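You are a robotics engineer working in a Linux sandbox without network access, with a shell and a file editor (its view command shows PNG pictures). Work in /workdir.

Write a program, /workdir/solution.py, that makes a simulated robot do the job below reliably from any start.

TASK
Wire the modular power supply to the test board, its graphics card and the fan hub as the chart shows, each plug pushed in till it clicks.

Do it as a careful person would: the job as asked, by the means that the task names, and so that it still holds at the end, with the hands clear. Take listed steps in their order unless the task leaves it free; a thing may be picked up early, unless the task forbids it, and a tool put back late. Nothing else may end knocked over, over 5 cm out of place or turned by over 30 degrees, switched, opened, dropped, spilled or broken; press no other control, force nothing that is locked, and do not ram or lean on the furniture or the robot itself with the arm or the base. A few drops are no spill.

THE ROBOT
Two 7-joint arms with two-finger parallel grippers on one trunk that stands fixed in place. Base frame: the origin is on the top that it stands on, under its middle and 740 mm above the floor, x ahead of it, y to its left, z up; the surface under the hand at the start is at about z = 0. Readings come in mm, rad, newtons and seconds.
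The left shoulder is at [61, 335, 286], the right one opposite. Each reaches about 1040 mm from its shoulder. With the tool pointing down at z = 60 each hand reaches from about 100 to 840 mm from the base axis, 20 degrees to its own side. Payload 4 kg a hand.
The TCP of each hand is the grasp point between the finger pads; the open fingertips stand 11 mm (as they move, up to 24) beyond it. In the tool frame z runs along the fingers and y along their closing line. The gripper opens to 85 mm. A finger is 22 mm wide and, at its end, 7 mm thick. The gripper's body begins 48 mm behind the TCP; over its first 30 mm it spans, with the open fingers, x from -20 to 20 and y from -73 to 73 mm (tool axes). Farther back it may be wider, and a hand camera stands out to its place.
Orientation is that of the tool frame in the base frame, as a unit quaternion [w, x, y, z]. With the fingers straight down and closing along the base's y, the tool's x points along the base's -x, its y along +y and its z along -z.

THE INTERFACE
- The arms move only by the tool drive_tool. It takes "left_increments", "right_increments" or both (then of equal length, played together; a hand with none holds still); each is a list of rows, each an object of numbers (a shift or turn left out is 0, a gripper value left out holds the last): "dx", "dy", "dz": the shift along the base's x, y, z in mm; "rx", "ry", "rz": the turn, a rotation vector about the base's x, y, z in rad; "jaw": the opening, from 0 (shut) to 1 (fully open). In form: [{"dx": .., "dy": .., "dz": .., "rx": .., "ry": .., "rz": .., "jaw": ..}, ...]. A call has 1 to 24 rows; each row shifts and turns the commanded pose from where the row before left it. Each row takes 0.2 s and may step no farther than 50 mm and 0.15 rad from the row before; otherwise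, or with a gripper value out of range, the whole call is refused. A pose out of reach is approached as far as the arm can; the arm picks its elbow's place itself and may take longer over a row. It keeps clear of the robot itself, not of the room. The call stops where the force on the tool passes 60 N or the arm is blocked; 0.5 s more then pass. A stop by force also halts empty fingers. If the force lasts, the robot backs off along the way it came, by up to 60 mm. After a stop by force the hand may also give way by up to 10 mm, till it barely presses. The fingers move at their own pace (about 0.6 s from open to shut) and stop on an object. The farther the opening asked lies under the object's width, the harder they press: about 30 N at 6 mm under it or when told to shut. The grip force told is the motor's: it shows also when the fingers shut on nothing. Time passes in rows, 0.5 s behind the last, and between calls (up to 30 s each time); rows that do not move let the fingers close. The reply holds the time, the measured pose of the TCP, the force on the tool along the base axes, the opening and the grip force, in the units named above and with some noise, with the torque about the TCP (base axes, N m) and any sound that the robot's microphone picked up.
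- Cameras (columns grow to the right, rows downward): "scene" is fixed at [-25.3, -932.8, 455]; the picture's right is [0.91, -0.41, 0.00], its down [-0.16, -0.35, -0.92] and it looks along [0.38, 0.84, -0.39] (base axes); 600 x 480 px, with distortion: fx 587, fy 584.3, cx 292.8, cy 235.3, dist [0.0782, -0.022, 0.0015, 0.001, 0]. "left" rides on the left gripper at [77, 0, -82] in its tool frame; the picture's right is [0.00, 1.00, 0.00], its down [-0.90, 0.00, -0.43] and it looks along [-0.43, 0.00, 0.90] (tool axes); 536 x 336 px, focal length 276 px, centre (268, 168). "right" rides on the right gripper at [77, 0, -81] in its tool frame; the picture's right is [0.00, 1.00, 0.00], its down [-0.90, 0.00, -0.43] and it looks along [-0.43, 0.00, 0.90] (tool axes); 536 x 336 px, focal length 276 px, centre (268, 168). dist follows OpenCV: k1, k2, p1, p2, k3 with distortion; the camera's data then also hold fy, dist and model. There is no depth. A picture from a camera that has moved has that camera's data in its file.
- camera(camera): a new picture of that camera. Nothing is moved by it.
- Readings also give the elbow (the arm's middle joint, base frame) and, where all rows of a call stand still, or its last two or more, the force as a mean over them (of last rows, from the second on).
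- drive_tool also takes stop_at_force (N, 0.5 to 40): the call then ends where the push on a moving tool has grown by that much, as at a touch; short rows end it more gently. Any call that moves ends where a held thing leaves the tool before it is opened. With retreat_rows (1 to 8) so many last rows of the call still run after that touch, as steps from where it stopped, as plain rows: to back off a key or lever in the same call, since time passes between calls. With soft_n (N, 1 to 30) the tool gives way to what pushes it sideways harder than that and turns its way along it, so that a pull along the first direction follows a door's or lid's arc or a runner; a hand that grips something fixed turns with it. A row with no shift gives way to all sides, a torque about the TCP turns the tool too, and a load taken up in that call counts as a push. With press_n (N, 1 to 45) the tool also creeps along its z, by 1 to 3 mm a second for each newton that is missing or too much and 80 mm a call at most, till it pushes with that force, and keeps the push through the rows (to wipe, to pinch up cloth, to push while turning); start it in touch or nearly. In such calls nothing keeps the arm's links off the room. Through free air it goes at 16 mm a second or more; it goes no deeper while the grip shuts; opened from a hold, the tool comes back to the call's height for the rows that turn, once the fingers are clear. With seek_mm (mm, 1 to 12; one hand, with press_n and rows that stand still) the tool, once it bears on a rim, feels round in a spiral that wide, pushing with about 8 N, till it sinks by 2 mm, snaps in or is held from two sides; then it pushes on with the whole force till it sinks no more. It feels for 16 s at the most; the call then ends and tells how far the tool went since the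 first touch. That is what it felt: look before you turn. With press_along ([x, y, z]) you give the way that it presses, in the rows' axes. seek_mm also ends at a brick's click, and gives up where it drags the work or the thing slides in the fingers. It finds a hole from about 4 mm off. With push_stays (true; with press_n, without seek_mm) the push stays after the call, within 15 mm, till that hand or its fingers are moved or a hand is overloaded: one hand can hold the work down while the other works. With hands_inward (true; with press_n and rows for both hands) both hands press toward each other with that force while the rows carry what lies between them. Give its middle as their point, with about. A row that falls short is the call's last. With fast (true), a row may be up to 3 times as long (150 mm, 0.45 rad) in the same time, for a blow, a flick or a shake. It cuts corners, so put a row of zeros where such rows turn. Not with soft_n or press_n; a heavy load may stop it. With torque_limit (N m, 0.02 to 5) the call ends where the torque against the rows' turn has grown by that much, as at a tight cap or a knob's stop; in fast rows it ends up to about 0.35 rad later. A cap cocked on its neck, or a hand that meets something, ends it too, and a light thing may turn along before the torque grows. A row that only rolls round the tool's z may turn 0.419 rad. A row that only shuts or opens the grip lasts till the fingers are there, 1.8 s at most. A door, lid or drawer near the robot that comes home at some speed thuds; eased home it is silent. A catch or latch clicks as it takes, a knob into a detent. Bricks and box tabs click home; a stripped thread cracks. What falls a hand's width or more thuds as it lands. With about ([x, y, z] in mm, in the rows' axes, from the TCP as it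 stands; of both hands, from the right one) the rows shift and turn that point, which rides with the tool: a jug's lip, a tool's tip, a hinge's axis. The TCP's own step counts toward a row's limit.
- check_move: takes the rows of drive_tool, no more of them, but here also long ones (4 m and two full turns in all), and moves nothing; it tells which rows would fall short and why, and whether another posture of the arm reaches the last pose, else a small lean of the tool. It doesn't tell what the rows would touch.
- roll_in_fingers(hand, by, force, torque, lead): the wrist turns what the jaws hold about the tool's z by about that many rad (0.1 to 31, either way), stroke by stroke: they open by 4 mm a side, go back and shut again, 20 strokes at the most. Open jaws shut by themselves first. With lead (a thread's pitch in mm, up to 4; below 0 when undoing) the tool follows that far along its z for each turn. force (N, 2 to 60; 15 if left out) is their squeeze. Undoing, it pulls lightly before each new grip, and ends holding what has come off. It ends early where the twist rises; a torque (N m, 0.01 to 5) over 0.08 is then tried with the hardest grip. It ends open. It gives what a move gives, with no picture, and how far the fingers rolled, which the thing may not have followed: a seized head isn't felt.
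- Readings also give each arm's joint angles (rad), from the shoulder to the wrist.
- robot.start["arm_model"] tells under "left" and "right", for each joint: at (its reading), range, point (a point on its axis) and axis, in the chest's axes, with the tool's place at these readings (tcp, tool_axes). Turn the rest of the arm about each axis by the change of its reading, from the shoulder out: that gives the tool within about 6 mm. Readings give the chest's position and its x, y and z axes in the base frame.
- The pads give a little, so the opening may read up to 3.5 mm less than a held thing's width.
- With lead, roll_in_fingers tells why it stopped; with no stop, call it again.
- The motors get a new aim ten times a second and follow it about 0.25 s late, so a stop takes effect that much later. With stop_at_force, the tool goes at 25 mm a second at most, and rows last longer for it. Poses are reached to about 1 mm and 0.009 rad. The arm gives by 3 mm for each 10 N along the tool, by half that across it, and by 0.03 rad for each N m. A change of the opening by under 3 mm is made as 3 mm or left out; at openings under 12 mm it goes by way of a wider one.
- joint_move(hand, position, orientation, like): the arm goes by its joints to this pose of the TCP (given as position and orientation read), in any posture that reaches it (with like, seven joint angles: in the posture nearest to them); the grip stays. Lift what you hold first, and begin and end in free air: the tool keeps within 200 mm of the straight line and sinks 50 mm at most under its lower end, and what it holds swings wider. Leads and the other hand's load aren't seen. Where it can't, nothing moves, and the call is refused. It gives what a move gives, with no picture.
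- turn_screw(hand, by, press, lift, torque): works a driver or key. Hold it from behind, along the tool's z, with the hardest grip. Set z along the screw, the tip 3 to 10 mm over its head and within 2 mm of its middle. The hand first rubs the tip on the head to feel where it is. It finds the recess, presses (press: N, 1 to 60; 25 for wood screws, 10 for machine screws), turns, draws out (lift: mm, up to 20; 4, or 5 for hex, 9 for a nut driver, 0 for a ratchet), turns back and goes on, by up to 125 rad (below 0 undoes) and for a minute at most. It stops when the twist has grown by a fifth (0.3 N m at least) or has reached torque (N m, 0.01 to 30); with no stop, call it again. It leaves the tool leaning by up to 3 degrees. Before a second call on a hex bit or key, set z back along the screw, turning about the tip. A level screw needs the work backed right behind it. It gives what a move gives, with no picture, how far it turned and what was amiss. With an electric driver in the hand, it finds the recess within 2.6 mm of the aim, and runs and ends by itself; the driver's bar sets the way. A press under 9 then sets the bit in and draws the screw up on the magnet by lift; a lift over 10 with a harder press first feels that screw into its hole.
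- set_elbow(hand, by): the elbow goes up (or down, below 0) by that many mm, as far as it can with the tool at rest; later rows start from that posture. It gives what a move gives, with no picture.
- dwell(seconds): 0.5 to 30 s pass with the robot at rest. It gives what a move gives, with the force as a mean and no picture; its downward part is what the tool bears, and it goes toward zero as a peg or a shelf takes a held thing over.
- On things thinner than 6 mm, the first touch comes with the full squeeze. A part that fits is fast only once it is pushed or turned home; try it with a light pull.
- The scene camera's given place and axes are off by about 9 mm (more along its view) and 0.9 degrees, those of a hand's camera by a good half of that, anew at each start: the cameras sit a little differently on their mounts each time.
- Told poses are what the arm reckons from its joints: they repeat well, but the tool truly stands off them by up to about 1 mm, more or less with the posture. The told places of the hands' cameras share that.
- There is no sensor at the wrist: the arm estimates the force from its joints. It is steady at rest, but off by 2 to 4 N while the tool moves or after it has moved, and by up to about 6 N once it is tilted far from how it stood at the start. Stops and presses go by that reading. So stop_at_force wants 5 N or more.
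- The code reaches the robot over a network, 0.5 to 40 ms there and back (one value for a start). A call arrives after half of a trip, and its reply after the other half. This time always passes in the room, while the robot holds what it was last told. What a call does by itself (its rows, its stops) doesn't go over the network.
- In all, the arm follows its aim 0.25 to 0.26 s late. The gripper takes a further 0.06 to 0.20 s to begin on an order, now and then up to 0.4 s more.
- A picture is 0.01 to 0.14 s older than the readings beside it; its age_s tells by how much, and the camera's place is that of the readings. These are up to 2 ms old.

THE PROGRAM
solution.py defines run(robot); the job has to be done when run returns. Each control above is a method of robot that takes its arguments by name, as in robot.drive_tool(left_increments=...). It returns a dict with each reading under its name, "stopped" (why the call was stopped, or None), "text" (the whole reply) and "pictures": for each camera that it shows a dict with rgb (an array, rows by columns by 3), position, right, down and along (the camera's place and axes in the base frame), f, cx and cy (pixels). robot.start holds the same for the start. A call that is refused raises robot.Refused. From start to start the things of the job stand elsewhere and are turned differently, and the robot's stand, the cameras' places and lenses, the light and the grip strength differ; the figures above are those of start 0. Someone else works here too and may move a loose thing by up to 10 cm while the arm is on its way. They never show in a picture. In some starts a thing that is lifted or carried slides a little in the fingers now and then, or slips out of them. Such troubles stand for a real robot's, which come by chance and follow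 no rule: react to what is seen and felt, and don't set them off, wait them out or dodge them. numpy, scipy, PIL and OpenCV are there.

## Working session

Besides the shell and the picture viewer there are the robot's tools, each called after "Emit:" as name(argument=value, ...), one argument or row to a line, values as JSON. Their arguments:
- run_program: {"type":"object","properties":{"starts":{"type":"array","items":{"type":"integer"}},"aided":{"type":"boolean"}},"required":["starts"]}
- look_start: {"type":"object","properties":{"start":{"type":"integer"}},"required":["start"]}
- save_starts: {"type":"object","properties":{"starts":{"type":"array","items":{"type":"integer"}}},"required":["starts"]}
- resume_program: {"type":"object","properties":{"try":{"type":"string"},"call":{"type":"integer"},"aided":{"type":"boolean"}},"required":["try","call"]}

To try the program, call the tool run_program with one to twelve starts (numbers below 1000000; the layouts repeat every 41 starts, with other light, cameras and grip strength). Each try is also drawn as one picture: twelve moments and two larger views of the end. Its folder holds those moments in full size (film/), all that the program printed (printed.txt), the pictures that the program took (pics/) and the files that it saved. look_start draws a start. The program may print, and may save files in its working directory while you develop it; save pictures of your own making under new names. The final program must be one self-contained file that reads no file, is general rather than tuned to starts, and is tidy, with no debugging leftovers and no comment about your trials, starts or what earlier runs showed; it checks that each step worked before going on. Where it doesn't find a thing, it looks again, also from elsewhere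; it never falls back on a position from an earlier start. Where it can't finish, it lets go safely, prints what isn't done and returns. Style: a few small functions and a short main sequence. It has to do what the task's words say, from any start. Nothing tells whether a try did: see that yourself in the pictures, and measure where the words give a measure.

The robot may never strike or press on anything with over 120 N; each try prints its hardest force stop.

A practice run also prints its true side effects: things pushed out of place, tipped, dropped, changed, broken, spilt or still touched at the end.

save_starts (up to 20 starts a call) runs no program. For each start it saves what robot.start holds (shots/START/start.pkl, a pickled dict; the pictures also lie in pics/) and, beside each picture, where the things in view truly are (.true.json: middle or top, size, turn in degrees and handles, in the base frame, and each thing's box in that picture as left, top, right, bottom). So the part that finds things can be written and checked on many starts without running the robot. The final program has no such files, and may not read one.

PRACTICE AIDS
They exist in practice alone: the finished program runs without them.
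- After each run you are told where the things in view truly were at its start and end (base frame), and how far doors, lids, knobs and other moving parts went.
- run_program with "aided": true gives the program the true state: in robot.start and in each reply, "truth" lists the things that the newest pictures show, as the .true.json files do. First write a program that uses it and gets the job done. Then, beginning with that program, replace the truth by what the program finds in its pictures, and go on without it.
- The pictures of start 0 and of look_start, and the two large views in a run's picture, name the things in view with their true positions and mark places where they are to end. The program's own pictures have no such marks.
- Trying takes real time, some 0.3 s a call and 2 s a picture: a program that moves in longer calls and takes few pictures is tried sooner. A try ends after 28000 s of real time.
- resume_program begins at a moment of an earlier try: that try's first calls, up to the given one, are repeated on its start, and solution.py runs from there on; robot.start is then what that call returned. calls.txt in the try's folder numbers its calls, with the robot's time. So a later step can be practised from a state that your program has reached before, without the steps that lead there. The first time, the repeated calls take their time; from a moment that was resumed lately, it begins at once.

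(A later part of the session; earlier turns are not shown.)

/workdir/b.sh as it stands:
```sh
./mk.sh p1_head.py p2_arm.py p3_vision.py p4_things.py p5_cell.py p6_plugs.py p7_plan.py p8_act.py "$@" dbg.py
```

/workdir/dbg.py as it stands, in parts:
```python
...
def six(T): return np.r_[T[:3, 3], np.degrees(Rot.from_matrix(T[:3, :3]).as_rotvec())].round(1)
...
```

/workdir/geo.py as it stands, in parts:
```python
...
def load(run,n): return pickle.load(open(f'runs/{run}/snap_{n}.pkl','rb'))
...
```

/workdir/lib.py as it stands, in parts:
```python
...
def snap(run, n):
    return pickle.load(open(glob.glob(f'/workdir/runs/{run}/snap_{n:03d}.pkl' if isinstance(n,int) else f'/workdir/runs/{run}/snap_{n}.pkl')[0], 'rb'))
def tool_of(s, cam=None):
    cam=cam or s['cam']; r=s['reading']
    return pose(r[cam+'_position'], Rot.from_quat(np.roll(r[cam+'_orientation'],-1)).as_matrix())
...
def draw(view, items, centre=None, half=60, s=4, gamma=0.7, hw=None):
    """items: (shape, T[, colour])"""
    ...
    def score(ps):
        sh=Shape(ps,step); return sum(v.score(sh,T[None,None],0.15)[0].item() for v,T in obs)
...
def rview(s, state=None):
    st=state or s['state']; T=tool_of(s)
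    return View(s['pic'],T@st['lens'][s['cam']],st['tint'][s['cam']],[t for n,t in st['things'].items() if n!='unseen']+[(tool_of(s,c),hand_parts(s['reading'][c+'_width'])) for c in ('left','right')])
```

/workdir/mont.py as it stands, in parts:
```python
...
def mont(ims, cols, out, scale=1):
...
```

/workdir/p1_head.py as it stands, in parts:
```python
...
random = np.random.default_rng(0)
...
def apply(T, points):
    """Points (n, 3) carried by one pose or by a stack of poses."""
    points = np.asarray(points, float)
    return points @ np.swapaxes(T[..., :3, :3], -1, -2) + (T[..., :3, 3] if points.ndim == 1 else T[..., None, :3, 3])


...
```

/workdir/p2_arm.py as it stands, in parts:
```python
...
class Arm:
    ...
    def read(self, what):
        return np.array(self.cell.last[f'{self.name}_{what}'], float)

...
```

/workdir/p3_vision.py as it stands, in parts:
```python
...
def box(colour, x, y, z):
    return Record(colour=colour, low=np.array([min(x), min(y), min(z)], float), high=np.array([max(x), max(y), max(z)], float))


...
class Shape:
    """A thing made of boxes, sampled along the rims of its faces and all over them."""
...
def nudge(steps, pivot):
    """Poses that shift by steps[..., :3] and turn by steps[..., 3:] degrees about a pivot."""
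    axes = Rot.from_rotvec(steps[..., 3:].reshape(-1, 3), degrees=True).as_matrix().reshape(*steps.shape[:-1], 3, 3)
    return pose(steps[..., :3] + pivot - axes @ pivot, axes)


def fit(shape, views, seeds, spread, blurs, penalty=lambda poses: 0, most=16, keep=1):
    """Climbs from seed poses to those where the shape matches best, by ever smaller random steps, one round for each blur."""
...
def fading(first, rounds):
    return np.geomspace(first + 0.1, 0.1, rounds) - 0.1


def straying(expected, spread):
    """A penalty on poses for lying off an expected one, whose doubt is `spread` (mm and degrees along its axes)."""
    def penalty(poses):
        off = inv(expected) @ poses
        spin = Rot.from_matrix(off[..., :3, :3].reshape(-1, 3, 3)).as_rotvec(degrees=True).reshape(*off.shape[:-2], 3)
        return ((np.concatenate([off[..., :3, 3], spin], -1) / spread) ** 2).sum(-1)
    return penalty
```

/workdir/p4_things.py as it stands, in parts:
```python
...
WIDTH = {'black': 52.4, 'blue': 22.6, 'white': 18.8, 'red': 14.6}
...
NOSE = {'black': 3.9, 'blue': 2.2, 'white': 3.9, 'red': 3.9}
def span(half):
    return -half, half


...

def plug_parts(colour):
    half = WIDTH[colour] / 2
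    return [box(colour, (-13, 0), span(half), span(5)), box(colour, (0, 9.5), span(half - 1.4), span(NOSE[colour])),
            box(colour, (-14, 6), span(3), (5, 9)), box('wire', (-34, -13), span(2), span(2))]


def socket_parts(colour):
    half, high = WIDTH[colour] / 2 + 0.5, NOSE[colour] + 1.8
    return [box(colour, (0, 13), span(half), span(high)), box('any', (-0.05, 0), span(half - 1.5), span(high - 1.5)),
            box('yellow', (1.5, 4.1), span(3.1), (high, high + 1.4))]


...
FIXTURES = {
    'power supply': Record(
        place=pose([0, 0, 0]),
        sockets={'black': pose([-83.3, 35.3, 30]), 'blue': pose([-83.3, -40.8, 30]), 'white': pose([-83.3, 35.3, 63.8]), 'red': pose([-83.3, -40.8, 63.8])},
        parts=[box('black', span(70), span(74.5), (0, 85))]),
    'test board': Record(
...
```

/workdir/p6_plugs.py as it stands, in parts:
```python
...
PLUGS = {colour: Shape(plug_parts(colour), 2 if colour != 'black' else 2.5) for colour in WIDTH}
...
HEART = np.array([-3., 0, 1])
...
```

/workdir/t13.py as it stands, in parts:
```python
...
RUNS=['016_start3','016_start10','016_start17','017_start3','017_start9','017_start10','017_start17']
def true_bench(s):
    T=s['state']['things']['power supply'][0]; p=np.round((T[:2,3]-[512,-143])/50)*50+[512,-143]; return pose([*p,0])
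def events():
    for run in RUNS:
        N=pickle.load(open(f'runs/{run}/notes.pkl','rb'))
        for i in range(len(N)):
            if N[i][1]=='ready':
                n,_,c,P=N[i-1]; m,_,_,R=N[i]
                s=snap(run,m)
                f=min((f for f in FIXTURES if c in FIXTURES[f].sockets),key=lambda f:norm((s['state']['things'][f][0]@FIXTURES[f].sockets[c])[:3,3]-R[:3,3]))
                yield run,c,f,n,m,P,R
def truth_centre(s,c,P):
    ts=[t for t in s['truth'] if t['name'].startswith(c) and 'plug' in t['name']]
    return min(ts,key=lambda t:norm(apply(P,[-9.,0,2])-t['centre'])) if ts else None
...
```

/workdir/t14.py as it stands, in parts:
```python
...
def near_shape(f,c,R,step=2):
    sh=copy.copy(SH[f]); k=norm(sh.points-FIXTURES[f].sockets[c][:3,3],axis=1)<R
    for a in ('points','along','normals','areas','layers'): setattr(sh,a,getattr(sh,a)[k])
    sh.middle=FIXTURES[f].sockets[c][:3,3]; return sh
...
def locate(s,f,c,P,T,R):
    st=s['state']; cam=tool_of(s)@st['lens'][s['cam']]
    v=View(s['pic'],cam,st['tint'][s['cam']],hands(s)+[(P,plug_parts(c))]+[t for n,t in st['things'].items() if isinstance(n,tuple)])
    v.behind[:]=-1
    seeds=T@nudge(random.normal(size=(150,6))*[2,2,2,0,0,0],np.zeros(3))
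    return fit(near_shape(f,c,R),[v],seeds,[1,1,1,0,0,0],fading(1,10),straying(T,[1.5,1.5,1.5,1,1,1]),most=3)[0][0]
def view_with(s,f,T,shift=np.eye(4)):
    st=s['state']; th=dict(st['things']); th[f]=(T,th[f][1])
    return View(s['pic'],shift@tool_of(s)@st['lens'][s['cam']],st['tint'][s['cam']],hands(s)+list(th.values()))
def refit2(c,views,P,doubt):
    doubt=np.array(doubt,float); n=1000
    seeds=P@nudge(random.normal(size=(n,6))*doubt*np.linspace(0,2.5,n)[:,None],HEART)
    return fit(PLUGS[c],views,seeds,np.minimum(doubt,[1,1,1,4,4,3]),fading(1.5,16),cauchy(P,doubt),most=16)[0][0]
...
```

```bash
cd /workdir && cat > t15.py <<'E'
from t14 import *
want=eval(sys.argv[1]); ims=[]
for run,c,f,n,m,P,R in events():
    if (run[1:3]+run[9:],n) not in want: continue
    a,b=snap(run,n-1),snap(run,n); T0=a['state']['things'][f][0]
    T=locate(a,f,c,P,T0,45); Tb=locate(b,f,c,P,T,45)
    vs=[view_with(a,f,T),view_with(b,f,T,T@inv(Tb))]
    Q=refit2(c,vs,P,[2.5,.7,2.5,1.5,8,1.5]); print(run,n,six(inv(T0)@T).round(1),six(inv(T)@Tb).round(1),six(inv(P)@Q).round(1))
    for v in vs:
        d=norm(v.camera[:3,3]-P[:3,3]); h=276*36/d
        for items in ([],[(PLUGS[c],Q),(near_shape(f,c,45),T,(255,255,0))]):
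            im=draw(v,items,apply(P,[[18,0,0]]),h,150/h,0.6,h*1.3); im=cv2.resize(im,(390,300)); cv2.putText(im,f'{run[9:]} {n}',(3,14),0,.5,(255,255,0),1); ims.append(im)
mont(ims,4,'v/a.png')
E
python t15.py "[('173',130),('1710',49),('173',147),('179',168),('1717',221)]"
```

```text
017_start3 130 [-0.6  0.5 -1.6  0.   0.  -0. ] [ 0.4 -1.5  1.5  0.   0.  -0. ] [-0.9 -0.6 -1.9 -3.7 40.8  2.3]
017_start3 147 [ 0.5  1.5 -0.4  0.   0.   0. ] [-1.3 -0.6  0.6  0.   0.   0. ] [ 0.6  0.1 -1.2  0.2  2.8  0.2]
017_start9 168 [ 0.4  0.2  2.   0.   0.  -0. ] [-1.9  0.7 -1.3  0.   0.  -0. ] [-1.7  0.9  1.9  0.1 -7.9  1.4]
017_start10 49 [ 0.6  0.3  0.2  0.   0.  -0. ] [-0.7 -1.  -0.1  0.   0.  -0. ] [ 0.4 -0.1 -0.4  0.1 -0.6 -0.2]
017_start17 221 [ 0.5  0.8  0.1  0.   0.  -0. ] [-0.8  0.9 -2.3  0.   0.  -0. ] [-5.8 -0.7 -8.1 -2.4 13.1  7.4]
```

View /workdir/v/a.png

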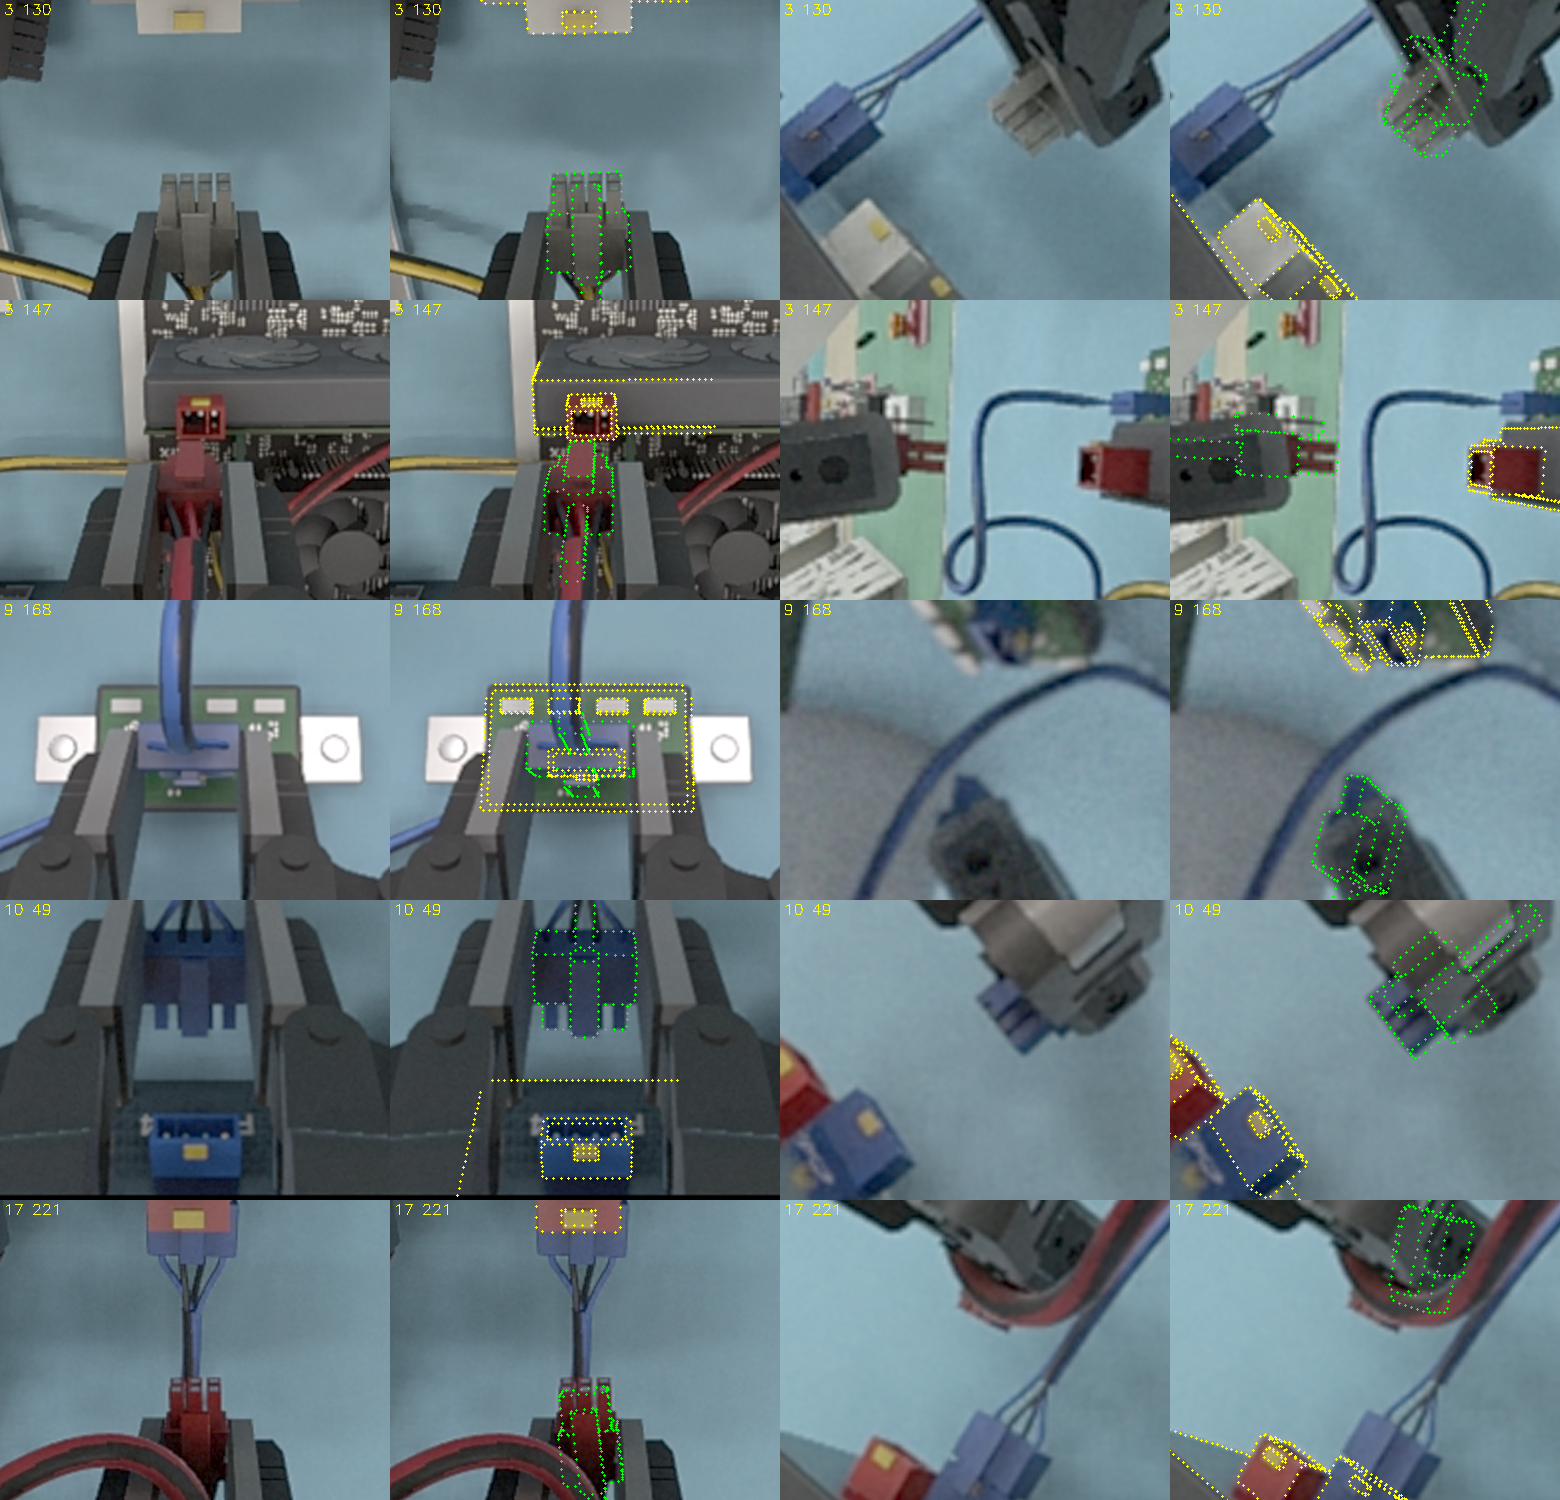

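```bash
cd /workdir && cat > t16.py <<'E'
from t13 import *
# close views of plugs from the side / top
rows=[]
for run in RUNS:
    for n,what,c,P in pickle.load(open(f'runs/{run}/notes.pkl','rb')):
        if what in('refit','plug'):
            for j in (n-1,n) if what=='plug' else (n,):
                rows.append((run,j,c,P))
out={}
for run,j,c,P in rows:
    s=snap(run,j); cam=tool_of(s)@s['state']['lens'][s['cam']]; e=apply(inv(P),cam[:3,3]); d=norm(e)
    t=truth_centre(s,c,P)
    if t is None or norm(apply(P,[-9.,0,2])-t['centre'])>1.8: continue
    held=min(norm(tool_of(s,h)[:3,3]-P[:3,3]) for h in('left','right'))<25
    for name,w in (('side',abs(e[1])/d-held),('top',e[2]/d),('rear',(e[2]-e[0])/d/1.41)):
        if w>0.8: out.setdefault((name,c),[]).append((d,run,j,P))
ims=[]
for key in sorted(out):
    if key[1]=='black' and key[0]=='side': continue
    for d,run,j,P in sorted(out[key],key=lambda k:k[0])[:3 if key[0]=='side' else 1]:
        s=snap(run,j); v=rview(s); h=276*(24 if key[1]!='black' else 32)/d
        im=draw(v,[],apply(P,[[-7,0,0]]),h,150/h,0.55); im=cv2.resize(im,(300,300)); cv2.putText(im,f'{key[0]} {run[1:3]}{run[9:]} {j} d{d:.0f}',(3,14),0,.5,(255,255,0),1); ims.append(im)
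mont(ims,5,'v/a.png')
E
python t16.py
```

```text
(no output)
```

View /workdir/v/a.png

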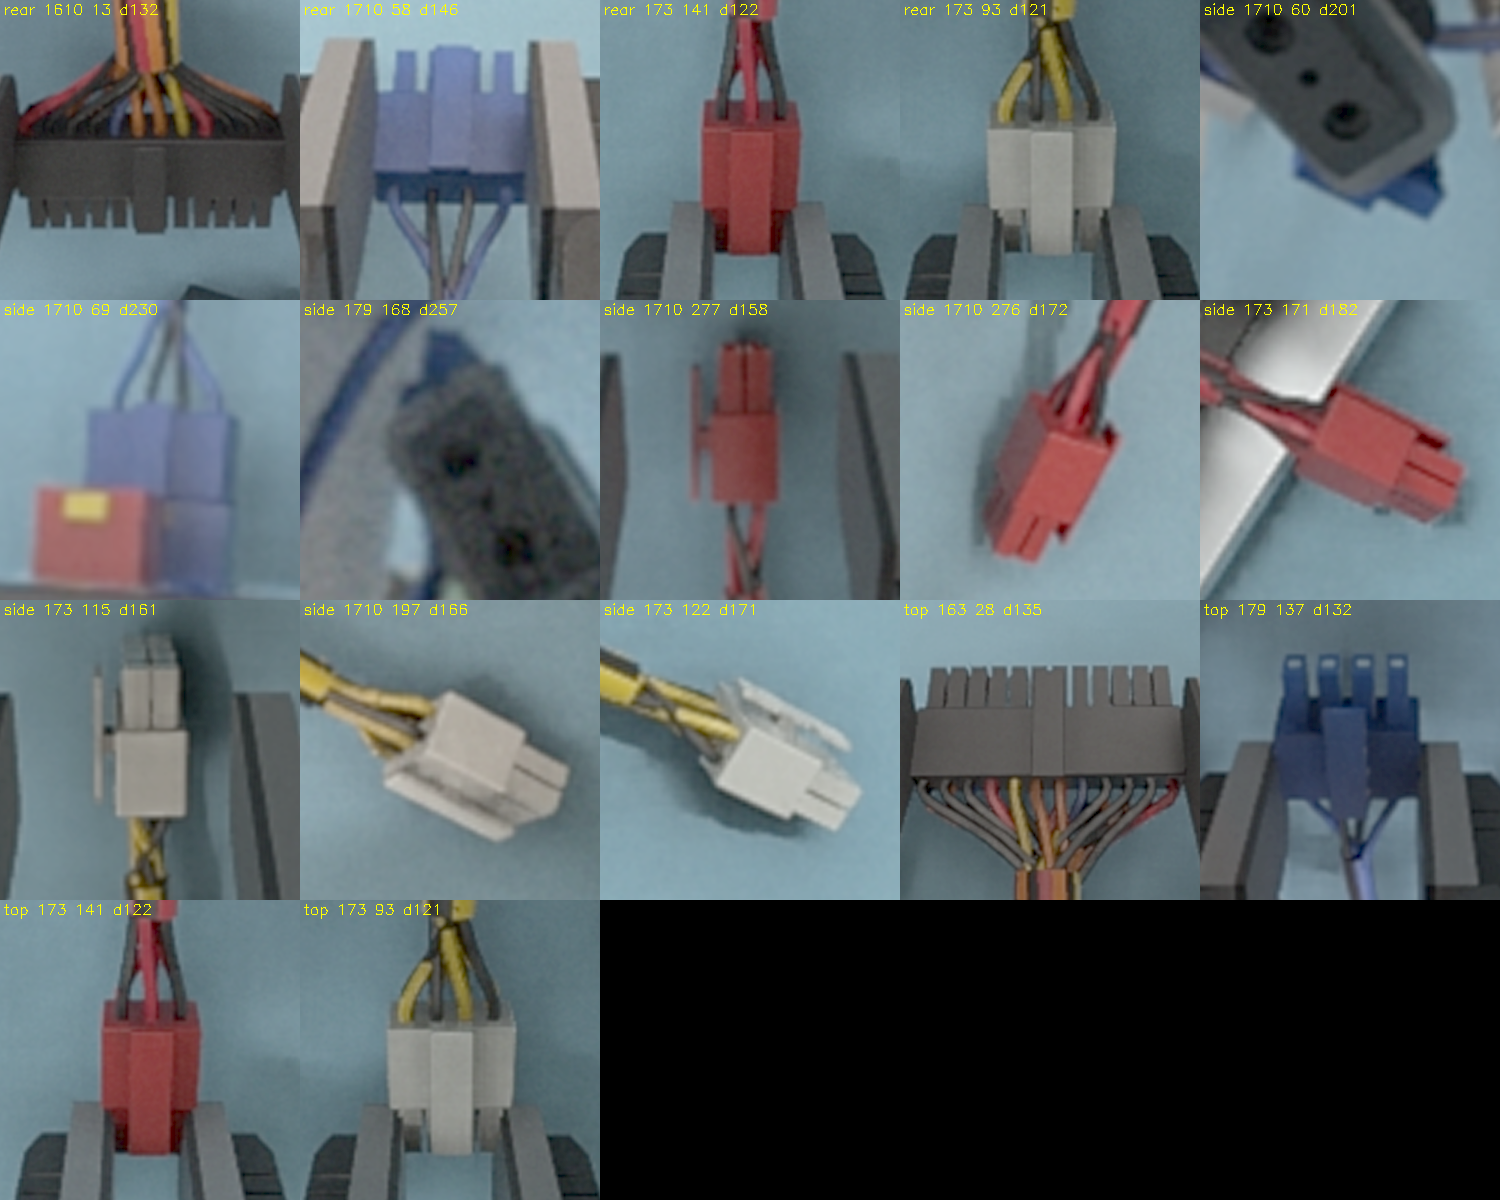

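```bash
cd /workdir && cat > t17.py <<'E'
from t13 import *
par=dict(rear=-13,high=5,l0=-13,l1=7.5,lz0=7.2,lz1=8.5,lw=3,nose=9.5,nh=3.9,inset=1.4,wx=0,pin=1.7,pitch=5.08,bnh=1.7,bhigh=5)
def parts(c,p):
    half=WIDTH[c]/2+p['wx']; b=c=='blue'
    nose=[box(c,(0,p['nose']),(y*p['pitch']-p['pin'],y*p['pitch']+p['pin']),span(p['bnh'])) for y in(-1.5,-.5,.5,1.5)] if b else [box(c,(0,p['nose']),span(half-p['inset']),span(p['nh']))]
    return [box(c,(p['rear'],0),span(half),span(p['bhigh' if b else 'high'])),box(c,(p['l0'],p['l1']),span(p['lw']),(p['lz0'],p['lz1']))]+nose
obs=[]
for run in RUNS[3:]:
    for n,what,c,P in pickle.load(open(f'runs/{run}/notes.pkl','rb')):
        if what=='plug' and c in sys.argv[1]:
            s=snap(run,n); t=truth_centre(s,c,P)
            if t is None or norm(apply(P,[-9.,0,2])-t['centre'])>2.2: continue
            vs=[rview(snap(run,j)) for j in (n-1,n)]
            if max(norm(v.camera[:3,3]-P[:3,3]) for v in vs)<230 and sum(norm(o[2][:3,3]-P[:3,3])<2 for o in obs)<1: obs.append([c,vs,P])
print(len(obs))
def total(p):
    sh={c:Shape(parts(c,p),1) for c in {o[0] for o in obs}}
    return sum(v.score(sh[c],P[None,None],0)[0].item() for c,vs,P in obs for v in vs)/len(obs)
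for r in range(3):
    sh={c:Shape(parts(c,par),1.5) for c in {o[0] for o in obs}}
    for o in obs: o[2]=fit(sh[o[0]],o[1],o[2],[1,1,1,4,4,3],fading(.5,8))[0][0]
    for k in par:
        if (k in('pin','pitch','bnh','bhigh'))!=('blue' in sys.argv[1]) and k in ('pin','pitch','bnh','bhigh','nh','inset','high'): continue
        ds=np.linspace(-.8,.8,7)/(1+r); sc=[total({**par,k:par[k]+d}) for d in ds]; par[k]=round(par[k]+ds[np.argmax(sc)],2)
    print(round(total(par),1),{k:float(v) for k,v in par.items()},flush=True)
E
(python t17.py "white red" > v/o1.txt &  python t17.py "blue" > v/o2.txt; python t17.py "black" > v/o3.txt; wait); cat v/o1.txt v/o2.txt v/o3.txt
```

```text
34
200.0 {'rear': -13.27, 'high': 5.0, 'l0': -13.53, 'l1': 6.97, 'lz0': 8.0, 'lz1': 8.23, 'lw': 3.0, 'nose': 10.03, 'nh': 3.63, 'inset': 1.4, 'wx': 0.0, 'pin': 1.7, 'pitch': 5.08, 'bnh': 1.7, 'bhigh': 5.0}
206.5 {'rear': -13.27, 'high': 5.0, 'l0': -13.8, 'l1': 6.97, 'lz0': 8.13, 'lz1': 8.23, 'lw': 3.0, 'nose': 10.03, 'nh': 3.63, 'inset': 1.27, 'wx': 0.0, 'pin': 1.7, 'pitch': 5.08, 'bnh': 1.7, 'bhigh': 5.0}
207.1 {'rear': -13.27, 'high': 4.91, 'l0': -13.89, 'l1': 6.88, 'lz0': 8.13, 'lz1': 8.23, 'lw': 2.91, 'nose': 10.03, 'nh': 3.63, 'inset': 1.27, 'wx': -0.09, 'pin': 1.7, 'pitch': 5.08, 'bnh': 1.7, 'bhigh': 5.0}
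21
201.3 {'rear': -13.0, 'high': 5.0, 'l0': -13.53, 'l1': 6.97, 'lz0': 8.0, 'lz1': 8.23, 'lw': 3.0, 'nose': 9.77, 'nh': 3.9, 'inset': 1.4, 'wx': 0.0, 'pin': 1.7, 'pitch': 5.08, 'bnh': 1.97, 'bhigh': 5.0}
209.0 {'rear': -13.27, 'high': 5.0, 'l0': -13.53, 'l1': 7.1, 'lz0': 8.13, 'lz1': 8.1, 'lw': 2.87, 'nose': 9.77, 'nh': 3.9, 'inset': 1.4, 'wx': 0.0, 'pin': 1.7, 'pitch': 5.21, 'bnh': 2.24, 'bhigh': 5.0}
213.4 {'rear': -13.27, 'high': 5.0, 'l0': -13.71, 'l1': 6.92, 'lz0': 8.13, 'lz1': 8.1, 'lw': 2.87, 'nose': 9.77, 'nh': 3.9, 'inset': 1.4, 'wx': -0.09, 'pin': 1.7, 'pitch': 5.21, 'bnh': 2.33, 'bhigh': 4.91}
17
247.9 {'rear': -13.0, 'high': 5.0, 'l0': -13.53, 'l1': 6.97, 'lz0': 8.0, 'lz1': 8.5, 'lw': 2.73, 'nose': 9.5, 'nh': 3.9, 'inset': 1.4, 'wx': 0.0, 'pin': 1.7, 'pitch': 5.08, 'bnh': 1.7, 'bhigh': 5.0}
253.7 {'rear': -12.87, 'high': 4.87, 'l0': -13.53, 'l1': 6.84, 'lz0': 8.4, 'lz1': 8.5, 'lw': 2.6, 'nose': 9.5, 'nh': 3.9, 'inset': 1.4, 'wx': 0.0, 'pin': 1.7, 'pitch': 5.08, 'bnh': 1.7, 'bhigh': 5.0}
255.0 {'rear': -12.87, 'high': 4.87, 'l0': -13.53, 'l1': 6.93, 'lz0': 8.4, 'lz1': 8.5, 'lw': 2.6, 'nose': 9.59, 'nh': 3.9, 'inset': 1.4, 'wx': -0.09, 'pin': 1.7, 'pitch': 5.08, 'bnh': 1.7, 'bhigh': 5.0}
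```

```bash
cd /workdir && python - <<'E'
import re
s=open('p4_things.py').read()
a=s.index('def plug_parts'); b=s.index('def socket_parts')
s=s[:a]+'''def plug_parts(colour):
    half = WIDTH[colour] / 2
    pins = [y + np.array(span(1.7)) for y in (-7.7, -2.6, 2.6, 7.7)] if colour == 'blue' else [span(half - 1.35)]
    return [box(colour, (-13.2, 0), span(half), span(5)), box(colour, (-13.6, 7), span(2.9), (7.4, 8.6)), box('wire', (-34, -13.2), span(2), span(2)),
            *[box(colour, (0, 9.8), y, span(NOSE[colour] - 0.15)) for y in pins]]


'''+s[b:]
open('p4_things.py','w').write(s)
E
cat > t18.py <<'E'
from t14 import *
import os
if not os.path.exists('v/al.pkl'):
    out=[]
    for run,c,f,n,m,P,R in events():
        a,b,r=snap(run,n-1),snap(run,n),snap(run,m); T0=a['state']['things'][f][0]; R_=45 if f!='test board' else 35
        T=locate(a,f,c,P,T0,R_); out.append((run,c,f,n,m,P,R,T,locate(b,f,c,P,T,R_),locate(r,f,c,R,T,R_)))
    pickle.dump(out,open('v/al.pkl','wb'))
AL=pickle.load(open('v/al.pkl','rb'))
def refit3(c,views,P,doubt,k,wide):
    doubt=np.array(doubt,float); n=800
    seeds=P@nudge(random.normal(size=(n,6))*doubt*np.linspace(0,wide,n)[:,None],HEART)
    f=straying(P,doubt)
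    return fit(PLUGS[c],views,seeds,np.minimum(doubt,[1,1,1,4,4,3]),fading(1.2,16),lambda p:k*f(p),most=12)[0][0]
tilt=lambda Q:np.degrees(np.arccos(-Q[2,0]))
if __name__=='__main__':
  V=eval(sys.argv[1]); E=[]
  for run,c,f,n,m,P,R,T,Tb,Tr in AL:
    a,b=snap(run,n-1),snap(run,n); St=true_bench(a)@FIXTURES[f].place@FIXTURES[f].sockets[c]
    t=truth_centre(a,c,P) or truth_centre(b,c,P); rel=apply(inv(St),t['centre']); T0=a['state']['things'][f][0]
    err=lambda T,Q:np.r_[apply(inv(T@FIXTURES[f].sockets[c])@Q,[-8.8,0,1.8])-rel,tilt(Q)-t['tilt']]
    out=[err(T0,P)]; vs=[view_with(a,f,T),view_with(b,f,T,T@inv(Tb))]
    for nv,k,wide in V: out.append(err(T,refit3(c,vs[:nv],P,[2.5,.7,2.5,1.5,8,1.5],k,wide)))
    E.append(out); print(run[1:3]+run[9:],c[:3],f[0],n,*[k.round(1) for k in out],flush=True)
  E=np.array(E); print('mean',E.mean(0).round(2).tolist()); print('median abs',np.median(np.abs(E),0).round(2).tolist()); print('mad',np.abs(E).mean(0).round(2).tolist())
E
time python t18.py "[(2,1,2),(2,3,2),(1,2,2)]"
```

```text
163 bla p 19 [ 0.3  1.7 -0.2  1.4] [ 0.6  0.1 -0.2  1.7] [ 0.5  0.2 -0.2  1.4] [ 1.6  0.  -0.4  1.5]
163 bla t 30 [ 1.7 -0.4 -1.8  3.1] [ 0.1 -0.3 -0.2  2.9] [ 0.1 -0.3 -0.2  2.9] [ 0.1 -0.2 -0.4  1.7]
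163 blu p 41 [ 0.8 -0.5  0.1  1.1] [-0.4  0.6 -0.4  1.8] [-0.4  0.5 -0.3  1.6] [ 0.9  0.4 -3.   2.4]
1610 bla p 15 [ 0.7 -0.6 -0.9  1.2] [ 0.4 -0.7 -0.9  0.3] [ 0.4 -0.7 -0.9  0.3] [ 0.9 -0.6 -1.9  0.2]
1617 bla p 15 [ 0.1 -0.8 -0.2  1.5] [-0.2 -1.2 -0.6  0.1] [-0.2 -0.9 -0.6  2. ] [ 2.  -0.2 -3.6  1.7]
173 bla t 58 [-0.1  0.2 -0.1 -0.3] [ 1.4  0.2 -1.3 -0.4] [ 1.4  0.2 -1.3 -0.4] [ 1.  -0.6  0.7  7.6]
173 blu p 71 [-0.1 -1.4  0.8 -4.8] [-0.1 -1.   0.5 -2.3] [-0.1 -1.   0.5 -2.3] [ 0.5 -1.   1.2 -2. ]
173 blu f 82 [ 0.1 -0.5 -0.2  0.5] [-0.2  0.  -0.7  1.1] [-0.3  0.  -0.7  1.1] [0.4 0.3 0.7 0.6]
173 whi t 99 [-0.4  0.9  0.5 -2.2] [0.8 0.5 0.1 0.2] [0.8 0.5 0.2 0.3] [0.4 0.5 0.6 0.1]
173 whi p 130 [ 0.3 -0.1  1.1 -1.3] [-0.4 -0.6  0.9 -2.6] [-0.3 -0.6  0.9 -2.7] [ 0.4 -0.6  2.  -2.2]
173 red t 147 [-1.1 -1.1  0.6  0.3] [-1.1  0.5  0.6  1.2] [-1.1  0.5  0.6  0.9] [0.2 0.4 0.8 1.2]
179 blu f 168 [-1.2  0.7 -0.4  0.1] [-0.8  0.3 -0.2  1.3] [-0.7  0.3 -0.2  0.9] [ 2.3  0.4 -0.7 -0.1]
179 whi t 185 [ 0.7  0.  -0.6  2.2] [ 0.6  0.7  0.  -0.2] [ 0.6  0.7 -0.1 -0.1] [ 1.1  0.7 -0.3  2.5]
179 whi p 196 [-8.   0.3 -0.2  6. ] [-10.8  -0.8   0.7   8.8] [-10.8  -0.8   0.7   8.7] [-6.9 -0.6 -2.1 14.7]
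179 whi p 207 [ 0.3 -1.7  0.2  1.2] [ 0.3 -0.7 -0.5  4.7] [ 0.2 -0.7 -0.3  3.7] [-0.2 -0.7 -0.1  4.9]
179 red t 224 [ 0.2 -1.3  0.6 -1.2] [-0.4 -0.1  0.6 -0.9] [-0.4 -0.1  0.6 -1. ] [ 0.8 -0.1 -0.  -1. ]
1710 bla p 17 [-0.6 -0.5 -1.2  1.4] [ 0.3 -0.3 -1.8  1.1] [ 0.3 -0.3 -1.8  1.1] [ 0.2 -0.3 -1.8  0.9]
1710 bla t 36 [-0.5  0.7  0.2  4.1] [-1.6 -0.   0.6  4.2] [-1.6 -0.   0.6  4.2] [-1.6 -0.1  0.6  2.5]
1710 blu p 49 [ 1.7 -0.7 -2.8  4.2] [ 0.9 -0.9 -2.6  3.3] [ 1.  -0.9 -2.6  3.3] [ 1.5 -1.  -3.4  3.3]
1710 blu f 60 [ 0.6 -0.4 -0.6 -2.3] [ 0.3 -0.3  0.2  0.6] [ 0.3 -0.3  0.2  0.5] [ 1.9 -0.2 -2.6 -1.7]
1710 whi t 179 [-3.   2.8  2.5  7.7] [ 0.4  0.1  0.  -1.6] [ 0.3  0.1  0.1 -1.3] [-0.6  0.1  1.2 -0.5]
1710 whi t 206 [-0.6  2.2 -1.   7.1] [ 0.7 -0.7 -0.  -0.6] [ 0.7 -0.7 -0.  -0.5] [ 2.3 -0.5 -0.4  3.7]
1710 whi t 221 [ 1.2  1.8  0.2 -0.9] [-0.1  0.3  0.2 -1.4] [-0.1  0.3  0.2 -1.4] [ 0.8  0.2  1.  -1.1]
1710 whi p 236 [ 1.1 -1.3 -0.   2. ] [ 0.6 -0.9  0.4  1.4] [ 0.6 -1.3  0.2  2. ] [ 2.2 -1.3 -0.6  1.8]
1710 red t 253 [-1.  -0.4  0.5  2.7] [-1.6  0.4 -0.5  1.8] [-1.7  0.3 -0.5  1.7] [-1.2  0.4 -0.7  1.2]
1710 red p 284 [ 0.7 -1.7  1.  -4.6] [-0.5 -1.2  0.2 -0.6] [-0.5 -1.2  0.2 -0.6] [ 1.  -1.3 -0.8  1.3]
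1710 red p 317 [ 2.9 -0.4 -3.1  3.1] [ 1.8 -0.3 -0.4  1.3] [ 1.9 -0.4 -0.6  1.4] [ 4.1 -0.5 -3.5  2.7]
1717 bla p 17 [-0.4  0.3 -0.7 -4.8] [-0.5 -1.   0.3  0.7] [-0.5 -1.   0.3  0.5] [-0.3 -1.   0.6  1.1]
1717 bla t 35 [ 1.2  0.1 -6.4  8.3] [-0.1  0.3 -1.5 -1.3] [-0.1  0.3 -1.5 -1.2] [ 1.4  0.2 -4.8  5.9]
1717 blu p 48 [ 1.1  0.2  0.9 -0.5] [ 0.6  0.5 -1.6  3.8] [ 0.6  0.5 -0.9 -0.3] [ 1.2  0.5 -1.7 -0.2]
1717 blu f 59 [ 0.2  1.9 -0.7 -1. ] [ 0.3  0.  -0.   1.4] [ 0.3  0.  -0.1  1.4] [ 1.4 -0.  -1.8 -1.7]
1717 whi t 172 [ 1.2 -2.3  1.6 -0.5] [0.1 0.  0.7 1.6] [0.1 0.  0.7 1.4] [ 1.  -0.  -0.1  0.6]
1717 whi p 183 [ 1.4  2.2 -0.1  0.4] [ 1.4  3.5 -2.8  0.5] [ 1.4  3.4 -2.9  1. ] [ 1.2  3.4 -2.5  5.9]
1717 red t 200 [-0.3  1.5  0.6 -0.8] [-2.1  0.   1.   1.4] [-2.1 -0.4  1.3 -0.5] [-1.3  0.   0.3  1.2]
1717 red p 221 [ 0.4  0.4 -1.5 -3.5] [ 0.2 -0.5 -0.9 -0.3] [ 0.1 -0.5 -1.  -0.5] [-0.2 -0.5 -1.4 -0.8]
mean [[0.04, 0.04, -0.33, 0.88], [-0.26, -0.11, -0.29, 1.0], [-0.26, -0.13, -0.27, 0.84], [0.58, -0.11, -0.82, 1.71]]
median abs [[0.68, 0.67, 0.61, 1.45], [0.48, 0.46, 0.52, 1.3], [0.49, 0.48, 0.55, 1.19], [1.04, 0.44, 0.78, 1.66]]
mad [[1.03, 0.97, 0.97, 2.52], [0.93, 0.56, 0.69, 1.69], [0.92, 0.57, 0.68, 1.57], [1.29, 0.55, 1.38, 2.36]]
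real	1m29.148s
user	1m27.137s
sys	0m5.102s
```

```bash
cd /workdir && sed -i 's/from t14 import/from t18 import/; s/refit2(c,vs,P,\[2.5,.7,2.5,1.5,8,1.5\])/refit3(c,vs,P,[2.5,.7,2.5,1.5,8,1.5],2,2)/' t15.py && python t15.py "[('179',196),('1717',183),('1710',17),('1717',200)]"
```

```text
017_start9 196 [-0.1  1.  -0.8  0.   0.  -0. ] [-0.7 -0.6  0.4  0.   0.  -0. ] [-2.8 -0.   0.9  0.2 -2.5  0.7]
017_start10 17 [-0.4 -0.1  0.1  0.   0.   0. ] [-0.9 -2.1 -0.4  0.   0.   0. ] [ 0.6 -0.1 -0.6  0.3  0.2 -0.2]
017_start17 183 [-0.7  0.6  2.5  0.   0.  -0. ] [-0.1 -0.2 -1.7  0.   0.  -0. ] [-0.7 -0.2  0.3 -0.7 -2.7 -0.4]
017_start17 200 [ 0.6 -1.9 -1.7  0.   0.   0. ] [-0.  -0.2 -0.   0.   0.   0. ] [-0.2 -0.1  0.1 -0.3  0.1 -0.2]
```

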